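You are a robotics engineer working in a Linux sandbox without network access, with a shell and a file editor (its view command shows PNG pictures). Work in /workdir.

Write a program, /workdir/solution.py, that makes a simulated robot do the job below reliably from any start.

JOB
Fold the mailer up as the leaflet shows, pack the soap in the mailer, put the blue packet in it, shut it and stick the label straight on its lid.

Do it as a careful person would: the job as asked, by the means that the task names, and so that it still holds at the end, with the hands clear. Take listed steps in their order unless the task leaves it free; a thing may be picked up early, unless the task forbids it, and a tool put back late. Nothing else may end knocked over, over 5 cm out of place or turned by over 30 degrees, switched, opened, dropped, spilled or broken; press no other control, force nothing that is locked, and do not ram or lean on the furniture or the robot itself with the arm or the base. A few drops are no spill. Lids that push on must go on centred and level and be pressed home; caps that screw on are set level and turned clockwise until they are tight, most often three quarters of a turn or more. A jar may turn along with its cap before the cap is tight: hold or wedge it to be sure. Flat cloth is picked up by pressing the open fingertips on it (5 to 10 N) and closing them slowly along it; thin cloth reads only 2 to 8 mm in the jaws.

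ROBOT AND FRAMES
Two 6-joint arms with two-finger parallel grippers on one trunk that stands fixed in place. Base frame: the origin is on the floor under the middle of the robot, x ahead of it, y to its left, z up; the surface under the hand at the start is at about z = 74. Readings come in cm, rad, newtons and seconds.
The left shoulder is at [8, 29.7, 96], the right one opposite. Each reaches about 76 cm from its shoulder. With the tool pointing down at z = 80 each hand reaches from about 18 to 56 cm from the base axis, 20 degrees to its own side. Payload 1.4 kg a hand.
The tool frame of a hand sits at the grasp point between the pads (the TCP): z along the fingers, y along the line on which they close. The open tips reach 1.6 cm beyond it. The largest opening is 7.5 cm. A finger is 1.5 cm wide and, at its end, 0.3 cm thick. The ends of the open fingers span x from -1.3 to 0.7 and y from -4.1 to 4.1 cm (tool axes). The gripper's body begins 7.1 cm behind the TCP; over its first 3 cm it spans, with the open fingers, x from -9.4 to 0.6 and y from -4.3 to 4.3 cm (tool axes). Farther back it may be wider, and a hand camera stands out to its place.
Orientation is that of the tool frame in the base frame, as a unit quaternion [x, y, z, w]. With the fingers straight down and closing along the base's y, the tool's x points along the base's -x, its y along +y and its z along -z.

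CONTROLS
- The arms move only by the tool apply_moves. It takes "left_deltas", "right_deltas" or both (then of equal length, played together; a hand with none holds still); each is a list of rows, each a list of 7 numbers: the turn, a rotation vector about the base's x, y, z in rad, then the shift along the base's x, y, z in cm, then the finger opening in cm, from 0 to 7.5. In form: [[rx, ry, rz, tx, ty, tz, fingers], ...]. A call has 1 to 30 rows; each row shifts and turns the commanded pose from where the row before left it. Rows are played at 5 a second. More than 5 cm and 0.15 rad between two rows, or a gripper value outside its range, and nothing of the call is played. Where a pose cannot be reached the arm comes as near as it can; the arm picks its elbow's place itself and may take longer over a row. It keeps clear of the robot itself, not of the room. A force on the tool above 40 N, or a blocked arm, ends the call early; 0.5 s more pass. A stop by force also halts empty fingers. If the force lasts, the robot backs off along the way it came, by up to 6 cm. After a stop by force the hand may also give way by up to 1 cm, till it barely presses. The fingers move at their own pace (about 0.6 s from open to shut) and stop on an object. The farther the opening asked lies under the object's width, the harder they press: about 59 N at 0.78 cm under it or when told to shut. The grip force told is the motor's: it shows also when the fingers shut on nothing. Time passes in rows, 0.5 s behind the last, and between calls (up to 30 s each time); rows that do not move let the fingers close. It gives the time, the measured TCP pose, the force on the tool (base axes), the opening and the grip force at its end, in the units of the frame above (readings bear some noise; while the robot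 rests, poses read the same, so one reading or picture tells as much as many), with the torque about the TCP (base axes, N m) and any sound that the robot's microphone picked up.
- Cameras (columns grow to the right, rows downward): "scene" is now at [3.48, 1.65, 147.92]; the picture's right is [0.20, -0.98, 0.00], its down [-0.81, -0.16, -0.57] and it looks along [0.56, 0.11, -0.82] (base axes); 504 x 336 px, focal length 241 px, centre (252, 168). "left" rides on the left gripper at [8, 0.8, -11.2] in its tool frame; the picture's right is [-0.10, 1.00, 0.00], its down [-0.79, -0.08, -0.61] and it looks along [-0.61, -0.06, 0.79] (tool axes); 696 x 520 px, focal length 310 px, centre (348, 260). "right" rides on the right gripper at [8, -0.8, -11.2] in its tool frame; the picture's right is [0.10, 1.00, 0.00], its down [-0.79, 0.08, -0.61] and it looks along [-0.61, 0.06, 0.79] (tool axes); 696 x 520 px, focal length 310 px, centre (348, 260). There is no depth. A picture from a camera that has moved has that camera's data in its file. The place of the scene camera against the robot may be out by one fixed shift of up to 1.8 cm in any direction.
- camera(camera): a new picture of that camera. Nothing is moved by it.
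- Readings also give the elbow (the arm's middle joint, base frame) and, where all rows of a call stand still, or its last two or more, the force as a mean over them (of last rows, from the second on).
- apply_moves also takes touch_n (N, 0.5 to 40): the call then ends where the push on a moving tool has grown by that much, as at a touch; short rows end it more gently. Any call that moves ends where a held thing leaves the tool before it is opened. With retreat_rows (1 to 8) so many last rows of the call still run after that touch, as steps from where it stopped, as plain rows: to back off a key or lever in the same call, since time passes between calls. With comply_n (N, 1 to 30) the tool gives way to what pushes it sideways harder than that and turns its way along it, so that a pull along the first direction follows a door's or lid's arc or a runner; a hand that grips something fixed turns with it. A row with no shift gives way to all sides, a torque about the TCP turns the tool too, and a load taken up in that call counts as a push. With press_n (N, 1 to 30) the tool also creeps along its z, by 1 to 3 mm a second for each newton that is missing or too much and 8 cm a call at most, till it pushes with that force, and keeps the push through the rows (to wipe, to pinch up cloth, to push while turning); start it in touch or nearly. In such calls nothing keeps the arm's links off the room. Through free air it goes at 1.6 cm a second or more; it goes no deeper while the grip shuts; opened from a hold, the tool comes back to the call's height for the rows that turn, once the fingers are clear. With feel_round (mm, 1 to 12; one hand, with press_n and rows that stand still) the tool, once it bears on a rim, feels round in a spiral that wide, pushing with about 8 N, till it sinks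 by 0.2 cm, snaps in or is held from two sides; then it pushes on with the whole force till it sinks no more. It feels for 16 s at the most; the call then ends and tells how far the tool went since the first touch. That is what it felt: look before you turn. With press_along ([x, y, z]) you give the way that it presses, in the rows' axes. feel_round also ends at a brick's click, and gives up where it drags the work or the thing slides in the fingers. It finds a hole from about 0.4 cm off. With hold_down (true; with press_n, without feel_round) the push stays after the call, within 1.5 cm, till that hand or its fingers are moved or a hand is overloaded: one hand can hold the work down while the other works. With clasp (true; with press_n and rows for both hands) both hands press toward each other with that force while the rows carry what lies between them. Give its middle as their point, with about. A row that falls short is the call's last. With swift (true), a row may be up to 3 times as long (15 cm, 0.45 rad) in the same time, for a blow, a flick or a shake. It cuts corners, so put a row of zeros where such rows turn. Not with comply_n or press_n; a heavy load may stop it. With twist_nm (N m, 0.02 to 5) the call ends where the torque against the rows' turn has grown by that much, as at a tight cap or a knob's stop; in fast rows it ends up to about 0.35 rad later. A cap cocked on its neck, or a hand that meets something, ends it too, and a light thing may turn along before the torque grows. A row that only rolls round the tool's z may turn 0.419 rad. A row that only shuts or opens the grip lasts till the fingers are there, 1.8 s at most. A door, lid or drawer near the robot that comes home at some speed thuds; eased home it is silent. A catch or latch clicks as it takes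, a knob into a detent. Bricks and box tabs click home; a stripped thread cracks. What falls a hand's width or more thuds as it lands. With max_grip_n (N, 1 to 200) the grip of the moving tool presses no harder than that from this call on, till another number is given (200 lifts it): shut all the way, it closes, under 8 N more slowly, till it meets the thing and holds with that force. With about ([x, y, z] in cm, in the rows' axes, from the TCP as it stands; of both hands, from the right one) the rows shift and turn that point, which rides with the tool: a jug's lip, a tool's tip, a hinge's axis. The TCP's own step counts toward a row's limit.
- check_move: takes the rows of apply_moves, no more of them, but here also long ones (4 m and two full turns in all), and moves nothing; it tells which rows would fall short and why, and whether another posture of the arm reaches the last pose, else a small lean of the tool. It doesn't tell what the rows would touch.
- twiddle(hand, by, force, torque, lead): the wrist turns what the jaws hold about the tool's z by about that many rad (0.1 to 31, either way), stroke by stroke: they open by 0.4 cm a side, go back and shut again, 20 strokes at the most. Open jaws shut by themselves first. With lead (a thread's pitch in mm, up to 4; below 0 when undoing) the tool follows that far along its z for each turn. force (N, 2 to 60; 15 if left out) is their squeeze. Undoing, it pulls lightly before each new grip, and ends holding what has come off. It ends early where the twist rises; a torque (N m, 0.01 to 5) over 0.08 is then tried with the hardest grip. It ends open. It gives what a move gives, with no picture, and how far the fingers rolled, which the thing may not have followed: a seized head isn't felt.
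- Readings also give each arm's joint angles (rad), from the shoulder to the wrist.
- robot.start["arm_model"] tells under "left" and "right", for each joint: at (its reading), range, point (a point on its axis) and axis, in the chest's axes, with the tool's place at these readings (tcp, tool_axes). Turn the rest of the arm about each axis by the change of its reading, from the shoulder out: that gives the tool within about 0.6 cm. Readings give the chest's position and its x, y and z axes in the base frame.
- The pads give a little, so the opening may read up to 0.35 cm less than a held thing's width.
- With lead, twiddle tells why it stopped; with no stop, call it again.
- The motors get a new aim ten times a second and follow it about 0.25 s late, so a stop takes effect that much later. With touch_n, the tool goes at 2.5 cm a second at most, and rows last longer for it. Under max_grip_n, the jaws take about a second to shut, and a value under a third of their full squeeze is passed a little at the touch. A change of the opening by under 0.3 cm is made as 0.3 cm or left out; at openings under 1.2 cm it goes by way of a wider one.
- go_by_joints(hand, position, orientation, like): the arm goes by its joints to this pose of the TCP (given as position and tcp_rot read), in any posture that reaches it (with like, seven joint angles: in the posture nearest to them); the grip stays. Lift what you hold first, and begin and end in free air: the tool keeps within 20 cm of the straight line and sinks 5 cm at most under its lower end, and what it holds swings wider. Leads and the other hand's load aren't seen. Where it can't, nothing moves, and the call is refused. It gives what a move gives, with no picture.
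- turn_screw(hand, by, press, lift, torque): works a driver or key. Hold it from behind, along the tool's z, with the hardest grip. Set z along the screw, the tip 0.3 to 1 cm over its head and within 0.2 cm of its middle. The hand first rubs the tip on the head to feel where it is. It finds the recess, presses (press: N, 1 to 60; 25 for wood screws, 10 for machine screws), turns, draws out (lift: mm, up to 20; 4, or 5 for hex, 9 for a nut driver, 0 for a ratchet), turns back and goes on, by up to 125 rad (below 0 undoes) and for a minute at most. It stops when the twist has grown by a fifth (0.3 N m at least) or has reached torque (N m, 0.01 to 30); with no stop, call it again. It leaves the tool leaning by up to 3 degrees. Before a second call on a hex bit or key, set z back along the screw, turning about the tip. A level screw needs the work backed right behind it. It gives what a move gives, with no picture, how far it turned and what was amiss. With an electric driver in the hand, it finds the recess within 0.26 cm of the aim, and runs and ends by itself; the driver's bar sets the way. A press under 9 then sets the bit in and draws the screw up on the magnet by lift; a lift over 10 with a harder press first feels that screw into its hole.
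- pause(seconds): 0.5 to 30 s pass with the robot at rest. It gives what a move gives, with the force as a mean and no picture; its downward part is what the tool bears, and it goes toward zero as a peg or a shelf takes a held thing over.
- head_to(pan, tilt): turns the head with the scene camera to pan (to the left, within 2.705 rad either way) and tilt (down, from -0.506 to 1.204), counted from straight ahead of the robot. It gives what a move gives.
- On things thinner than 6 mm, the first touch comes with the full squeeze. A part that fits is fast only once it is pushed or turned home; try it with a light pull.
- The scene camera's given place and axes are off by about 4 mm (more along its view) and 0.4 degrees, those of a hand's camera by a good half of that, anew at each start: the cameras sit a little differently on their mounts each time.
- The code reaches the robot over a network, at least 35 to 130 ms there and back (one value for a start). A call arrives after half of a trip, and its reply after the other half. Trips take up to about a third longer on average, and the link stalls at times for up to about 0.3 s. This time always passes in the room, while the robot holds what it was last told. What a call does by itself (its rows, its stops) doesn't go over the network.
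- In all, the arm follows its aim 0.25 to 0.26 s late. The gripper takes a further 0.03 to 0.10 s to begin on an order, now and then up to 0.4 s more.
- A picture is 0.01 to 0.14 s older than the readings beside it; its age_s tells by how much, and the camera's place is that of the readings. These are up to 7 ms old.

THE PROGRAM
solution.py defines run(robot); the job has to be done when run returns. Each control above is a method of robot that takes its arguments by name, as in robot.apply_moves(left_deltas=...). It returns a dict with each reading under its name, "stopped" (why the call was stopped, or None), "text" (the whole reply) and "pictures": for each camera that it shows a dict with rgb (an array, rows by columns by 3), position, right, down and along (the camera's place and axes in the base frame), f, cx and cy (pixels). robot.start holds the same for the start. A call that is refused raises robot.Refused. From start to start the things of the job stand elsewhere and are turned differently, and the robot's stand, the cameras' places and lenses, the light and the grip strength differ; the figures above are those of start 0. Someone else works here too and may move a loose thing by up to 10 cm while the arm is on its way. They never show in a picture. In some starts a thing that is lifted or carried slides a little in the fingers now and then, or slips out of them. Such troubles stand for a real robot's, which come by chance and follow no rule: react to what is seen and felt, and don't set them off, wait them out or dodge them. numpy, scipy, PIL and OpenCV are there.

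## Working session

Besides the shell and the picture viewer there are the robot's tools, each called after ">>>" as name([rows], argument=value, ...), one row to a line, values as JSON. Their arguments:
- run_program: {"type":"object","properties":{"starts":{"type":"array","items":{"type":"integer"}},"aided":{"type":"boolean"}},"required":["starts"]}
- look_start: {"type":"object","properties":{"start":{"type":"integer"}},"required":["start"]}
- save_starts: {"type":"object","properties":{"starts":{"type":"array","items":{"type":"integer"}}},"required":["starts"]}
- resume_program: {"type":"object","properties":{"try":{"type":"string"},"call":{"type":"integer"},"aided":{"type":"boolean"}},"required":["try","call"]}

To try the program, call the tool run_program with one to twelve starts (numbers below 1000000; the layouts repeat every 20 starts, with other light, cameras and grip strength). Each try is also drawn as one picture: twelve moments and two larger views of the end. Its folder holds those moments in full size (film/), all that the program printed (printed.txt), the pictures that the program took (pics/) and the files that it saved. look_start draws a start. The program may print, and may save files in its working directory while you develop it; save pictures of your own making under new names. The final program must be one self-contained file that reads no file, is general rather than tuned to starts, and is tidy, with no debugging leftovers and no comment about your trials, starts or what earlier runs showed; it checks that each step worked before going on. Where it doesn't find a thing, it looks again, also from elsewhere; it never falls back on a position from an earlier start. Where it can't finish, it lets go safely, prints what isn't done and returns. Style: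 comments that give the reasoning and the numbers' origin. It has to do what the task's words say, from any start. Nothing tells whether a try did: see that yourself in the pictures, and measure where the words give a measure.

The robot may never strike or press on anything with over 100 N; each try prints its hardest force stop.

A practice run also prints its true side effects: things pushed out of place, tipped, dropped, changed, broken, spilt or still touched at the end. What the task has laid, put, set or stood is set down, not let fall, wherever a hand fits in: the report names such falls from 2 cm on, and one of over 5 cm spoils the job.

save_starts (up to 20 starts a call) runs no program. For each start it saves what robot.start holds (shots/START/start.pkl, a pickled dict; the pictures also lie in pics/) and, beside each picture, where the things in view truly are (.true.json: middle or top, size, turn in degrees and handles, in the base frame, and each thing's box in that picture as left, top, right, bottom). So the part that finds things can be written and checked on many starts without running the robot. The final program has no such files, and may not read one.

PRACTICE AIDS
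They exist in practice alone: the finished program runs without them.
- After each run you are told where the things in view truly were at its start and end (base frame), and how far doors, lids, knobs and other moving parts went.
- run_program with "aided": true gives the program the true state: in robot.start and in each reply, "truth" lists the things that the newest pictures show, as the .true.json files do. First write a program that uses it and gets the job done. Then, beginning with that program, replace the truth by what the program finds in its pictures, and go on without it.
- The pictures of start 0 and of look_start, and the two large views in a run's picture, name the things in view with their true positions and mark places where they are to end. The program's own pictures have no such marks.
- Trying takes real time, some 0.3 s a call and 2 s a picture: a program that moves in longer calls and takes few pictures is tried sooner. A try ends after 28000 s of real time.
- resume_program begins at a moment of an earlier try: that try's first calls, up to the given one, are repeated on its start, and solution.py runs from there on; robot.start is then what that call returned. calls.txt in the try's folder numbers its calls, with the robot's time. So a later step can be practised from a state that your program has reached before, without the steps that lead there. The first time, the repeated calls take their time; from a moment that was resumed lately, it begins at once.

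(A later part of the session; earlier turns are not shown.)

```bash
cd /workdir; dev/lg | grep -v pic
```

```text
runs/032_start3
221.6 rock | x=33.0 y=5.1 yaw=-64.0 back=24 tilt=24 tuck=1 z=2.1
223.4 under r:e[-0.04,0.19,0.23] 0.9 F[1,1,1] g3.71 | x=33.3 y=5.3 yaw=-63.0 back=24 tilt=23 tuck=1 z=2.0
225.1 unhold | x=33.3 y=5.3 yaw=-63.0 back=24 tilt=24 tuck=1 z=2.1
235.6 pinch r:e[0.79,0.74,0.65] 2.3 F[0,-2,2] g0.28 | x=33.2 y=5.5 yaw=-64.0 back=22 front=52 side+=1 tilt=14 z=1.2
238.3 up r:e[0.32,0.47,0.36] 1.5 F[-2,-1,2] g0.28 | x=34.6 y=5.6 yaw=-63.0 back=22 front=91 side+=1 tilt=2
[ 4.6  -8.83  0.12  6.09 -8.41  0.1 ]
243.1 carry r:e[0.32,0.29,0.28] 1.0 F[1,2,0] g0.28 | x=34.5 y=4.8 yaw=-98.7 back=22 front=78 side+=1
245.7 rel r:e[0.02,0.06,0.22] 0.5 F[-1,-1,0] g3.98 | x=34.9 y=4.8 yaw=-99.0 back=22 front=54 side+=1 tilt=22 z=1.9
250.5 pinch r:e[0.17,0.22,0.28] 0.7 F[0,0,0] g0.24 | x=34.7 y=4.9 yaw=-99.0 back=22 front=65 side+=1 tilt=10 z=0.8
[ 3.12 -8.02  1.07  4.37 -7.13  0.92]
252.7 w100 r:e[0.17,0.34,0.38] 0.9 F[-1,0,1] g0.24 | x=35.3 y=5.1 yaw=-98.0 back=22 front=88 side+=1 tilt=11 z=1.1
255.0 w125 r:e[-0.11,0.53,1.09] 2.1 F[-3,0,13] g0.3 | x=35.8 y=5.1 yaw=-100.0 back=22 front=110 fe+=-1 side+=2 side-=1 tilt=14 z=1.2
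256.7 w140 r:e[-0.09,0.67,2.76] 4.4 F[3,-1,28] g0.54 | x=36.3 y=5.1 yaw=-101.0 back=24 front=114 fe+=-2 side+=3 side-=1 tilt=23 z=2.0
258.6 w148 r:e[0.06,0.85,2.96] 5.5 F[2,-3,22] g0.48 | x=36.3 y=5.2 yaw=-102.0 back=24 front=124 fe+=-5 side+=4 side-=1 tilt=23 z=2.0
283.7 back r:e[0.23,0.25,0.24] 0.9 F[0,1,0] g0.25 | x=35.2 y=4.9 yaw=-99.0 back=24 front=80 fe+=-1 fe-=-1 side+=1 side-=1 tilt=8 z=0.8
286.1 rel r:e[0.1,0.17,0.22] 0.7 F[0,-1,0] g3.05 | x=35.0 y=4.8 yaw=-100.0 back=24 front=74 fe+=-1 fe-=-1 side+=1 side-=1 tilt=24 z=2.1
KEEP front call 120
303.8 press r:e[-0.25,-0.08,-0.38] 0.9 F[1,-3,26] g2.64 | x=34.4 y=4.9 yaw=-99.6 back=24 front=73 fe+=-1 side-=1 tuck=1
311.7 over l:e[0.33,-0.23,0.33] 1.0 F[2,-1,1] g0.0 | x=34.4 y=4.9 yaw=-99.8 back=137 be+=-2 front=73 fe+=-1 fe-=-1 lid=13 tuck=1
336.3 rel l:e[-0.1,0.06,0.26] 0.6 F[-3,1,0] g0.0 | x=34.4 y=4.9 yaw=-99.5 back=81 be+=-1 be-=-1 fe+=-1 lid=1 tuck=1
337.4 unhold | x=34.4 y=4.9 yaw=-99.6 back=81 be+=-1 be-=-1 fe+=-1 lid=1 tuck=1
KEEP back call 133
343.9 press r:e[0.02,0.0,-0.33] 0.7 F[-1,-1,19] g4.04 | x=34.4 y=4.9 yaw=-99.6 back=81 be+=-1 be-=-1 fe+=-1 lid=1 tuck=1
348.1 back ear | x=34.4 y=4.9 yaw=-99.7 back=81 be+=-1 be-=-1 fe+=-1
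353.4 in l:e[0.9,1.04,0.33] 5.8 F[0,8,4] g0.0 | x=36.1 y=4.1 yaw=-106.0 be+=-1 be-=2 fe+=-1 fe-=-1 side+=3 tilt=3 wing-=116
364.1 rel | x=36.1 y=4.1 yaw=-105.9 be+=-1 be-=2 fe+=-1 fe-=-1 wing-=71
365.3 up | x=36.1 y=4.1 yaw=-105.9 be+=-1 be-=2 fe+=-1 fe-=-1 wing-=71
370.1 front ear | x=36.1 y=4.1 yaw=-105.9 be+=-1 front=73 fe+=-1 fe-=-1
373.0 in l:e[0.01,0.35,-0.18] 1.8 F[1,1,0] g0.0 | x=36.2 y=4.1 yaw=-106.1 be+=-1 be-=2 front=78 fe+=-1 fe-=144 rim-=1 wing-=71
383.4 rel | x=36.2 y=4.1 yaw=-106.1 be+=-1 be-=2 fe+=-1 fe-=86 inner-=1 rim-=1 wing-=71
384.7 up | x=36.2 y=4.1 yaw=-106.1 be+=-1 be-=2 fe+=-1 fe-=86 inner-=1 rim-=1 wing-=71
385.9 unhold | x=36.2 y=4.1 yaw=-106.1 be+=-1 be-=2 fe+=-1 fe-=86 inner-=1 rim-=1 wing-=71
394.7 press l:e[-0.3,-0.03,-0.57] 0.5 F[0,0,20] g4.01 | x=36.2 y=4.1 yaw=-106.1 be+=-1 be-=2 fe+=-1 fe-=86
400.1 back ear | x=36.2 y=4.1 yaw=-106.1 back=77 be+=-1 be-=2 fe-=86
405.4 in r:e[-0.19,-0.29,0.21] 1.0 F[0,-3,1] g0.0 | x=37.9 y=4.4 yaw=-101.0 back=78 be+=8 be-=2 front=73 fe+=-1 fe-=85 rim-=1 side-=3 tilt=4 z=0.8
415.8 rel | x=37.8 y=4.3 yaw=-100.8 be+=8 be-=2 front=73 fe+=-1 fe-=85 wing+=70
417.1 up | x=37.9 y=4.3 yaw=-100.8 be+=8 be-=2 fe+=-1 fe-=85 wing+=70 wing-=71
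422.3 front ear | x=37.8 y=4.3 yaw=-100.8 be-=2 front=73 fe+=-1 fe-=85 wing-=71
425.1 in r:e[-0.38,-0.25,0.2] 1.7 F[-1,-2,0] g0.0 | x=37.9 y=4.3 yaw=-100.6 be+=8 be-=2 front=77 fe+=144 fe-=85 wing+=70
435.6 rel | x=37.9 y=4.3 yaw=-100.6 be+=8 be-=2 front=73 fe+=86 fe-=85 wing+=70
436.8 up | x=37.9 y=4.3 yaw=-100.6 be+=8 be-=2 fe+=85 fe-=85 wing+=70 wing-=70
438.1 unhold | x=37.9 y=4.3 yaw=-100.6 be+=8 be-=2 fe+=85 fe-=85 wing+=70 wing-=70
KEEP ears call 172
```

```bash
cd /workdir; ls; ls dev dev/lib; wc -l dev/lib/*.py dev/*.py
```

```text
dev
pics
runs
shots
solution.py
start0
tab.py
v
dev:
base0.py
base1.py
cal1.pkl
cal1.py
cal2.py
cal3.py
dbg.py
dry
e.py
e1.py
e_ears.py
e_walls.py
kin.py
lg
lib
mk.sh
off.py
sheet.py
vv.py
vw.py
x.py

dev/lib:
a_geom.py
b_mailer.py
c_vision.py
d_room.py
e_rig.py
  197 dev/lib/a_geom.py
   85 dev/lib/b_mailer.py
  176 dev/lib/c_vision.py
   75 dev/lib/d_room.py
  290 dev/lib/e_rig.py
   22 dev/base0.py
   53 dev/base1.py
   66 dev/cal1.py
   35 dev/cal2.py
   36 dev/cal3.py
   95 dev/dbg.py
   42 dev/e.py
   11 dev/e1.py
   42 dev/e_ears.py
   39 dev/e_walls.py
   36 dev/kin.py
   17 dev/off.py
   15 dev/sheet.py
   10 dev/vv.py
   28 dev/vw.py
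   85 dev/x.py
 1455 total
```

```bash
cd /workdir/dev; cat lib/a_geom.py lib/b_mailer.py
```

```text
import cv2
import numpy as np
from scipy.ndimage import map_coordinates
from scipy.optimize import least_squares
from scipy.spatial.distance import cdist
from scipy.spatial.transform import Rotation

TABLE = 74.0            # height of the table top; the calibration absorbs what it is off by
UP = np.array([0.0, 0.0, 1.0])


class Failed(Exception):
    """A step of the job could not be done."""


# --------------------------------------------------------------------------- geometry
# Poses are 4 x 4 matrices, lengths are in cm and angles in degrees (joints: rad).

def shift(x=0.0, y=0.0, z=0.0):
    T = np.eye(4)
    T[:3, 3] = x, y, z
    return T


def turn(axis, degrees):
    """A turn about coordinate axis 0, 1 or 2."""
    c, s = np.cos(np.radians(degrees)), np.sin(np.radians(degrees))
    i, j = (axis + 1) % 3, (axis + 2) % 3
    T = np.eye(4)
    T[i, i], T[i, j], T[j, i], T[j, j] = c, -s, s, c
    return T


def rx(degrees):
    return turn(0, degrees)


def ry(degrees):
    return turn(1, degrees)


def rz(degrees):
    return turn(2, degrees)


def pose(rotation, position):
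    T = shift(*position)
    T[:3, :3] = rotation
    return T


def twist(v):
    """The pose given by a shift and a rotation vector in degrees."""
    return pose(cv2.Rodrigues(np.radians(np.asarray(v[3:6], float)))[0], v[:3])


def inv(T):
    return pose(T[:3, :3].T, -T[:3, :3].T @ T[:3, 3])


def at(T, points):
    return np.asarray(points, float) @ T[:3, :3].T + T[:3, 3]


def step_between(A, B):
    """Shift and rotation vector (rad) from pose A to pose B, in the outer axes."""
    return B[:3, 3] - A[:3, 3], Rotation.from_matrix(B[:3, :3] @ A[:3, :3].T).as_rotvec()


def blend(A, B, t):
    d, w = step_between(A, B)
    return pose(cv2.Rodrigues(w * t)[0] @ A[:3, :3], A[:3, 3] + d * t)


def on_table(x, y, yaw):
    return shift(x, y, TABLE) @ rz(yaw)


def wrap(degrees, period=360):
    return (degrees + period / 2) % period - period / 2


def unit(v):
    v = np.asarray(v, float)
    return v / np.maximum(np.linalg.norm(v, axis=-1, keepdims=True), 1e-9)


DOWN = ry(180)          # fingers down, hand camera toward the robot
TIP = 1.6               # the fingertips' reach beyond the TCP


# --------------------------------------------------------------------------- the arms

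class Arm:
    """Kinematics of one arm, and the difference between its readings and the truth.

    The link lengths and joint ranges are those of robot.start["arm_model"].
    """

    UPPER, FORE, FORE_BEND, WRIST = 26.4, 25.224, 0.2402, 7.4
    HAND = np.array([4.4, 0.0, 16.63])
    LOW = np.array([-2.583, -1.536, 0.36, -1.536, 0.035, -2.059])    # elbow: short of straight
    HIGH = np.array([3.019, 2.059, 3.054, 1.536, 3.107, 2.059])
    # Likely size of each error: six joint zeros (degrees), the foot's place (cm), and the
    # camera's shift (cm) and turn (degrees) on its mount.
    SPREAD = np.array([1.2, 0.4, 0.5, 3, 3, 3, 1.0, 1.0, 0.4, 0.3, 0.3, 0.5, 0.2, 0.2, 0.2])
    SAG = np.radians(0.4)   # the wrist gives about this much under a level hand's weight

    def __init__(self, name, start):
        self.name = name
        self.side = 1 if name == "left" else -1
        self.foot = np.array([6.0, 30.0 * self.side, 96.0])
        self.error = np.zeros(15)
        self.busy = False                       # whether it holds something
        self.take_reading(start)
        self.command = self.reading.copy()      # the commanded pose, as the robot counts it
        self.gap_command = min(self.gap, 7.5)
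        self.mount = inv(self.reading) @ camera_pose(start["pictures"][name])

    def take_reading(self, reply):
        rotation = Rotation.from_quat(reply[self.name + "_tcp_rot"]).as_matrix()
        self.reading = pose(rotation, reply[self.name + "_position"])
        self.force = np.array(reply[self.name + "_ft_force"], float)
        self.gap = float(reply[self.name + "_finger_gap"])

    def frames(self, q):
        """Poses of the shoulder, elbow, the two wrist joints and the TCP."""
        d = np.degrees(q)
        bend = np.degrees(self.FORE_BEND)
        shoulder = shift(*self.foot) @ rz(-self.side * d[0]) @ shift(x=2.0)
        elbow = shoulder @ ry(d[1]) @ shift(z=self.UPPER)
        wrist = elbow @ ry(d[2] - bend) @ shift(z=self.FORE)
        knuckle = wrist @ ry(d[3] + bend) @ shift(z=self.WRIST)
        tcp = knuckle @ rx(self.side * (90 - d[4])) @ rz(-self.side * d[5]) @ shift(*self.HAND)
        return shoulder, elbow, wrist, knuckle, tcp

    def joints(self, T):
        """Inverse kinematics, elbow up. Beyond reach, the elbow angle falls out of range."""
        R = T[:3, :3]
        knuckle = T[:3, 3] - R @ self.HAND - self.foot
        yaw = np.arctan2(knuckle[1], knuckle[0])
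        out = np.array([np.cos(yaw), np.sin(yaw), 0.0])
        pitch = (np.arctan2(R[:, 2] @ out, R[2, 2]) + 0.5) % (2 * np.pi) - 0.5
        swing = np.arcsin(np.clip(R[1, 2] * out[0] - R[0, 2] * out[1], -1, 1))
        axis = np.cos(pitch) * out - np.sin(pitch) * UP
        roll = np.arctan2(R[:, 1] @ axis, R[:, 0] @ axis)
        r = knuckle @ out - 2.0 - self.WRIST * np.sin(pitch)
        h = knuckle[2] - self.WRIST * np.cos(pitch)
        c = (r * r + h * h - self.UPPER ** 2 - self.FORE ** 2) / (2 * self.UPPER * self.FORE)
        bend = np.arccos(np.clip(c, -1, 1)) - max(c - 1, 0)
        lift = np.arctan2(r, h) - np.arctan2(self.FORE * np.sin(bend),
                                             self.UPPER + self.FORE * np.cos(bend))
        elbow = bend + self.FORE_BEND
        return np.array([-self.side * yaw, lift, elbow, pitch - lift - elbow,
                         np.pi / 2 + self.side * swing, self.side * roll])

    def joint_errors(self, q, error):
        pitch = q[1] + q[2] + q[3]
        sag = [0, 0, 0, np.sin(pitch), -0.5 * np.cos(pitch) * np.cos(q[4]), 0]
        return np.radians(error[:6]) + self.SAG * np.array(sag)

    def to_true(self, reading, error=None):
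        error = self.error if error is None else error
        q = self.joints(reading)
        return shift(*error[6:9]) @ self.frames(q + self.joint_errors(q, error))[-1]

    def motor_joints(self, T):
        """The joint readings at which the tool truly has pose T."""
        q = self.joints(shift(*-self.error[6:9]) @ T)
        return q - self.joint_errors(q, self.error)

    def to_reading(self, T):
        return self.frames(self.motor_joints(T))[-1]

    def camera_at(self, reading, error=None):
        error = self.error if error is None else error
        return self.to_true(reading, error) @ self.mount @ twist(error[9:])

    def slack(self, T):
        """How far (rad) the tightest joint is from its end with the tool at T."""
        q = self.motor_joints(T)
        return min((q - self.LOW).min(), (self.HIGH - q).min())

    @property
    def here(self):
        return self.to_true(self.reading)

    @property
    def aim(self):
        return self.to_true(self.command)


def camera_pose(picture):
    return pose(np.array([picture["right"], picture["down"], picture["along"]]).T,
                picture["position"])


# --------------------------------------------------------------------------- the mailer
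# Mailer frame: origin on the table under the middle of the floor panel, x along its length,
# y toward the lid. The outlines were measured on a top view of the flat blank.

CARD = 0.3
WALL_Y, LID_Y, TUCK_Y, TUCK_END = 5.15, 10.45, 20.42, 25.05
EAR_X, SIDE_X, RIM_X, INNER_X, INNER_END, WING_X = 8.98, 9.33, 14.62, 15.31, 20.36, 8.18


def _panels():
    """name -> (parent, hinge frame whose x is the crease, outline on the flat blank)."""
    def both(half):
        return half + [(-x, y) for x, y in half[::-1]]

    def hinge(x, y, yaw):
        return shift(x, y, CARD / 2) @ rz(yaw)

    panels = {
        "floor": (None, None, both([(SIDE_X, -WALL_Y), (SIDE_X, WALL_Y)])),
        "front": ("floor", hinge(0, -WALL_Y, 180),
                  both([(0.5, -9.45), (1.05, -10.4), (EAR_X, -10.4), (EAR_X, -WALL_Y)])),
        "back": ("floor", hinge(0, WALL_Y, 0), both([(EAR_X, WALL_Y), (EAR_X, LID_Y)])),
        "lid": ("back", hinge(0, LID_Y, 0), both([(WING_X, LID_Y), (WING_X, TUCK_Y)])),
        "tuck": ("lid", hinge(0, TUCK_Y, 0),
                 both([(7.75, TUCK_Y), (7.7, 23.47), (7.05, 24.46), (6.09, TUCK_END)])),
    }
    ear = [(EAR_X, 5.42), (13.4, 5.42), (13.7, 5.75), (13.7, 8.63), (11.2, 10.08), (EAR_X, 10.23)]
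    wing = [(WING_X, 10.65), (9.56, 11.04), (11.06, 12.44), (12.57, 14.82), (12.57, 18.19),
            (WING_X, 19.74)]
    for s, tag in ((1, "+"), (-1, "-")):
        for name, parent, x, outline in (
                ("front ear", "front", EAR_X, [(x, -y) for x, y in ear[::-1]]),
                ("back ear", "back", EAR_X, ear),
                ("wing", "lid", WING_X, wing),
                ("side", "floor", SIDE_X, [(SIDE_X, -5.3), (RIM_X, -5.3), (RIM_X, 5.3), (SIDE_X, 5.3)]),
                ("rim", "side" + tag, RIM_X,
                 [(RIM_X, -4.9), (INNER_X, -4.87), (INNER_X, 4.87), (RIM_X, 4.9)]),
                ("inner", "rim" + tag, INNER_X,
                 [(INNER_X, -4.87), (INNER_END, -4.59), (INNER_END, 4.59), (INNER_X, 4.87)])):
            panels[name + tag] = (parent, hinge(s * x, 0, -90 * s),
                                  [(s * u, v) for u, v in outline][::s])
    return {name: (parent, frame, np.array(outline))
            for name, (parent, frame, outline) in panels.items()}


PANELS = _panels()


class Mailer:
    """Where the mailer lies and how far each crease is folded."""

    def __init__(self, x, y, yaw):
        self.state = dict.fromkeys(PANELS, 0.0)
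        self.state.update(x=x, y=y, yaw=yaw)

    def __getitem__(self, key):
        return self.state[key]

    def changed(self, changes):
        other = Mailer(0, 0, 0)
        other.state = {**self.state, **changes}
        return other

    @property
    def frame(self):
        return on_table(self["x"], self["y"], self["yaw"])

    def placements(self):
        """For each panel, the pose that takes flat-blank coordinates to the room."""
        placed = {}
        for name, (parent, hinge, _) in PANELS.items():
            if parent is None:
                placed[name] = self.frame
            elif self[name]:
                placed[name] = placed[parent] @ hinge @ rx(self[name]) @ inv(hinge)
            else:
                placed[name] = placed[parent]
        return placed

    def crease(self, name):
        """Frame of a panel's crease: x along it, y along the panel while it is unfolded."""
        parent, hinge, _ = PANELS[name]
        return self.placements()[parent] @ hinge
```

```bash
cd /workdir/dev; cat lib/c_vision.py lib/d_room.py
```

```text
# --------------------------------------------------------------------------- seeing

class View:
    """A picture together with the pose of the camera that took it."""

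    def __init__(self, picture, camera):
        self.rgb = np.asarray(picture["rgb"], np.float32)
        self.camera = camera
        self.f = picture["f"]
        self.centre = np.array([picture["cx"], picture["cy"]]) - 0.5
        self.soft = cv2.GaussianBlur(self.rgb, (0, 0), 0.8)
        # Card is redder than it is green, the table top the other way round, and greys are
        # neither. Dividing by the brightness takes shadows out.
        red, green = self.soft[..., 0], self.soft[..., 1]
        self.hue = (red - green) / (red + green + 20)
        self.warmth = red - self.soft[..., 2]

    def pixels(self, points, camera=None):
        p = at(inv(self.camera if camera is None else camera), points)
        return p[..., :2] / np.maximum(p[..., 2:], 0.1) * self.f + self.centre

    def on_level(self, pixels, z):
        """Where the rays through these pixels meet the level plane at height z."""
        flat = (np.asarray(pixels, float) - self.centre) / self.f
        rays = np.concatenate([flat, np.ones_like(flat[..., :1])], -1) @ self.camera[:3, :3].T
        return self.camera[:3, 3] + rays * (z - self.camera[2, 3]) / np.minimum(rays[..., 2:], -1e-3)

    def sample(self, image, pixels):
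        return map_coordinates(image, [pixels[..., 1], pixels[..., 0]], order=1, cval=np.nan)

    def top_view(self, image, z):
        """An image laid onto the level plane z, over the map of the table."""
        uv = self.pixels(np.dstack([MAP_XY, np.full(MAP_XY.shape[:2], z)])).astype(np.float32)
        return cv2.remap(image, uv[..., 0], uv[..., 1], cv2.INTER_LINEAR)


CARD_HUE, TABLE_HUE = 0.035, -0.05      # card reads about 0.10, the table about -0.12
MAP_STEP, MAP_ORIGIN = 0.4, np.array([-10.0, -70.0])
MAP_XY = np.dstack(np.meshgrid(np.arange(250), np.arange(350))) * MAP_STEP + MAP_ORIGIN


def find_blank(view):
    """Match the flat blank's shape to the card-coloured part of a top view."""
    hue = view.top_view(view.hue, TABLE + CARD)
    votes = ((hue > CARD_HUE) & (hue < 0.25)).astype(np.float32) - (hue < TABLE_HUE)
    half = int(29 / MAP_STEP)
    votes = cv2.copyMakeBorder(votes, half, half, half, half, cv2.BORDER_CONSTANT, value=0)
    best = (0.0, None)
    for yaw in range(-180, 180, 3):
        shape = np.zeros((2 * half + 1,) * 2, np.float32)
        for _, _, outline in PANELS.values():
            corners = outline @ rz(yaw)[:2, :2].T / MAP_STEP + half
            cv2.fillPoly(shape, [np.round(corners).astype(np.int32)], 1.0)
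        # Only a band along the outline counts: card within it, table without.
        band = np.ones((11, 11))
        pattern = 2 * shape - cv2.erode(shape, band) - cv2.dilate(shape, band)
        _, score, _, place = cv2.minMaxLoc(cv2.matchTemplate(votes, pattern, cv2.TM_CCORR))
        score /= np.abs(pattern).sum()
        if score > best[0]:
            best = (score, Mailer(*(MAP_ORIGIN + MAP_STEP * np.array(place)), yaw))
    return best[1] if best[0] > 0.45 else None


def _edge_samples():
    """For each panel, points 6 mm apart along its outline and their outward normals."""
    samples = {}
    for name, (_, _, outline) in PANELS.items():
        points, normals = [], []
        for a, b in zip(outline, np.roll(outline, -1, 0)):
            count = int(np.linalg.norm(b - a) / 0.6)
            if count > 1:
                points += [a + (b - a) * (k + 0.5) / count for k in range(count)]
                normals += [unit([b[1] - a[1], a[0] - b[0], 0])] * count
        samples[name] = np.c_[points, np.zeros(len(points))], np.array(normals)
    return samples


EDGE_SAMPLES = _edge_samples()


class Outline:
    """The mailer's outline against the table in one view, paired with edges in the picture."""

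    def __init__(self, view, mailer, reach):
        self.view = view
        placed = mailer.placements()
        cover = np.zeros(view.hue.shape, np.uint8)
        names, points, inner, outer, along = [], [], [], [], []
        for index, (name, T) in enumerate(placed.items()):
            # The cut edges are dark, so what shows is the outline of the face toward the camera.
            face = CARD if at(inv(T), view.camera[:3, 3])[2] > 0 else 0.0
            outline = PANELS[name][2]
            corners = view.pixels(at(T, np.c_[outline, np.full(len(outline), face)]))
            cv2.fillPoly(cover, [np.round(corners.clip(-9e3, 9e3)).astype(np.int32)], 1)
            p, n = EDGE_SAMPLES[name]
            p = p + [0, 0, face]
            names += [index] * len(p)
            points.append(p)
            inner.append(at(T, p))
            outer.append(at(T, p + 0.02 * n))
            along.append(at(T, p + 0.02 * np.cross(UP, n)))
        uv = view.pixels(np.vstack(inner))
        normal = unit(view.pixels(np.vstack(along)) - uv)[:, ::-1] * [1, -1]
        normal *= np.sign(((view.pixels(np.vstack(outer)) - uv) * normal).sum(1))[:, None]
        free = view.sample(cover.astype(np.float32), uv + 3 * normal) == 0
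        uv, normal = uv[free], normal[free]

        # Along each normal, take the steepest fall in warmth that has card within and table without.
        offsets = np.arange(-reach - 7, reach + 7.1, 0.5)
        line = uv[:, None] + offsets[:, None] * normal[:, None]
        warmth, hue = view.sample(view.warmth, line), view.sample(view.hue, line)
        fall = np.nan_to_num(np.roll(warmth, 1, 1) - np.roll(warmth, -1, 1))
        fits = (np.roll(hue, 6, 1) > CARD_HUE) & (
            np.fmin(np.roll(hue, -7, 1), np.roll(hue, -14, 1)) < TABLE_HUE)
        score = fall * fits * (np.abs(offsets) <= reach)
        rows, k = np.arange(len(uv)), score.argmax(1)
        a, b, c = fall[rows, k - 1], fall[rows, k], fall[rows, k + 1]
        fine = np.clip(0.25 * (a - c) / np.minimum(a - 2 * b + c, -1e-6), -0.5, 0.5)
        found = score[rows, k] > 3
        self.panel = np.array(names)[free][found]
        self.points = np.vstack(points)[free][found]
        self.normal = normal[found]
        self.seen = (uv + normal * (offsets[k] + fine)[:, None])[found]

    def misses(self, mailer, camera=None):
        """Pixels between each outline point and the edge that it was paired with."""
        T = np.array(list(mailer.placements().values()))[self.panel]
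        points = np.einsum("nij,nj->ni", T[:, :3, :3], self.points) + T[:, :3, 3]
        return ((self.view.pixels(points, camera) - self.seen) * self.normal).sum(1)


def soften(misses, scale):
    """Residuals whose squares grow only slowly beyond scale, so wrong pairs do little harm."""
    return np.sign(misses) * np.sqrt(np.log1p((misses / scale) ** 2))


def locate_camera(view, mailer, reaches):
    """Move view.camera until the known mailer fits the picture.

    Returns how well each direction of the pose is pinned down (a weight matrix), or None.
    """
    for reach in reaches:
        outline, start, scale = Outline(view, mailer, reach), view.camera, max(0.5, reach / 6)
        fit = least_squares(lambda v: np.r_[soften(outline.misses(mailer, start @ twist(v)), scale),
                                            v * [0.5, 0.5, 0.5, 0.2, 0.2, 0.2]],
                            np.zeros(6), max_nfev=12)
        view.camera = start @ twist(fit.x)
    good = np.abs(outline.misses(mailer)) < 0.7
    if good.sum() < 70 or good.mean() < 0.75:
        return None
    # The arm repeats its pose to about 0.4 mm and 0.08 degrees, however sharp the picture is.
    spread = np.linalg.inv(fit.jac.T @ fit.jac) + np.diag([0.04] * 3 + [0.08] * 3) ** 2
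    return np.linalg.cholesky(np.linalg.inv(spread)).T


def fit_mailer(views, mailer, spreads, reaches=(16, 8, 4, 3)):
    """Adjust the parts of the mailer's state named in spreads (their likely errors) to the views.

    Returns the new state and, for each panel, how many of its outline points agree with it.
    """
    keys = list(spreads)
    scales = np.array([spreads[k] for k in keys])
    start = np.array([mailer[k] for k in keys])
    v = np.zeros(len(keys))

    def state(v):
        return mailer.changed(dict(zip(keys, start + v * scales)))

    for reach in reaches:
        outlines, scale = [Outline(view, state(v), reach) for view in views], max(1.0, reach / 4)
        v = least_squares(lambda v: np.concatenate(
            [soften(o.misses(state(v)), scale) for o in outlines] + [0.7 * v]), v, max_nfev=10).x
    agreeing = np.concatenate([o.panel[np.abs(o.misses(state(v))) < 2] for o in outlines])
    return state(v), dict(zip(PANELS, np.bincount(agreeing, minlength=len(PANELS))))


# --------------------------------------------------------------------------- keeping clear

HEEL, TOE = -0.85, 0.7      # a fingertip's corners along the tool's x; the toe is on the camera's side


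def _hand_balls():
    """Balls (x, y, z, radius, finger) that fill the shut hand, in the tool's frame."""
    balls = []
    for h in (0.2, 0.7, 1.3, 2.0, 2.8, 3.7, 4.7, 5.9, 7.2):        # height over the fingertips
        r = (0.27 + 0.28 * h) / 2
        back = np.interp(h, [0, 1, 3, 5, 8.7], [HEEL, -1.2, -3.0, -5.5, -9.4])
        for x in np.linspace(back + r, TOE - r, int((TOE - back) / (r + 0.35)) + 1):
            balls += [(x, side * r, TIP - h, r, side) for side in (1, -1)]
    balls += [(x, y, -8.6, 1.7, 0) for x in np.linspace(-8, -0.8, 4) for y in np.linspace(-2.9, 2.9, 4)]
    balls += [(-4.4, 0, z, 3.5, 0) for z in (-11.5, -14, -16.6)]                      # motor
    balls += [(x, 0, -13, 1.1, 0) for x in (0, 2, 4, 6)] + [(8.6, 0, -12.2, 2.3, 0)]    # camera
    return np.array(balls)


HAND_BALLS = _hand_balls()
# How much of the usual 2 cm margin each ball is let off, as the fingers taper toward the work.
TOUCHING = np.r_[np.clip(2.2 - 0.25 * (TIP - HAND_BALLS[:, 2]), 0, 2), np.zeros(8)]


def arm_balls(arm, T, gap):
    """Balls (x, y, z, radius) that fill the hand and the forearm with the tool at T."""
    hand = HAND_BALLS[:, :3] + np.outer(HAND_BALLS[:, 4], [0, gap / 2, 0])
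    _, elbow, wrist, knuckle, _ = (F[:3, 3] for F in arm.frames(arm.joints(T)))
    links = np.vstack([(knuckle + wrist) / 2, np.linspace(wrist, elbow, 7)])
    return np.c_[np.vstack([at(T, hand), links]), np.r_[HAND_BALLS[:, 3], np.full(len(links), 4.3)]]


def _panel_sides():
    """For each panel, the lines (normal, offset) round its convex hull."""
    sides = {}
    for name, (_, _, outline) in PANELS.items():
        hull = cv2.convexHull(outline.astype(np.float32))[:, 0]
        normals = unit((np.roll(hull, -1, 0) - hull)[:, ::-1] * [1, -1])
        sides[name] = normals, (normals * hull).sum(1)
    return sides


PANEL_SIDES = _panel_sides()


def panel_gaps(mailer, balls):
    """name -> each ball's distance from that panel."""
    gaps = {}
    for name, T in mailer.placements().items():
        p = at(inv(T), balls[..., :3])
        normals, offsets = PANEL_SIDES[name]
        beside = np.maximum((p[..., :2] @ normals.T - offsets).max(-1), 0)
        gaps[name] = np.hypot(beside, np.maximum(np.abs(p[..., 2] - CARD / 2) - CARD / 2, 0)) - balls[..., 3]
    return gaps


class Block:
    """A box given by the pose of the middle of its underside, and its size."""

    def __init__(self, frame, size):
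        self.frame, self.size = frame, np.array(size, float)

    def gaps(self, balls):
        p = at(inv(self.frame), balls[..., :3]) - [0, 0, self.size[2] / 2]
        beyond = np.abs(p) - self.size / 2
        return np.linalg.norm(np.maximum(beyond, 0), axis=-1) + np.minimum(beyond.max(-1), 0) - balls[..., 3]


TRUNK = Block(shift(6, 0, 83.3), (20, 80, 6))       # the plate that carries the arms


def ball_gaps(balls, others):
    return (cdist(balls[:, :3], others[:, :3]) - others[:, 3]).min(1) - balls[:, 3]
```

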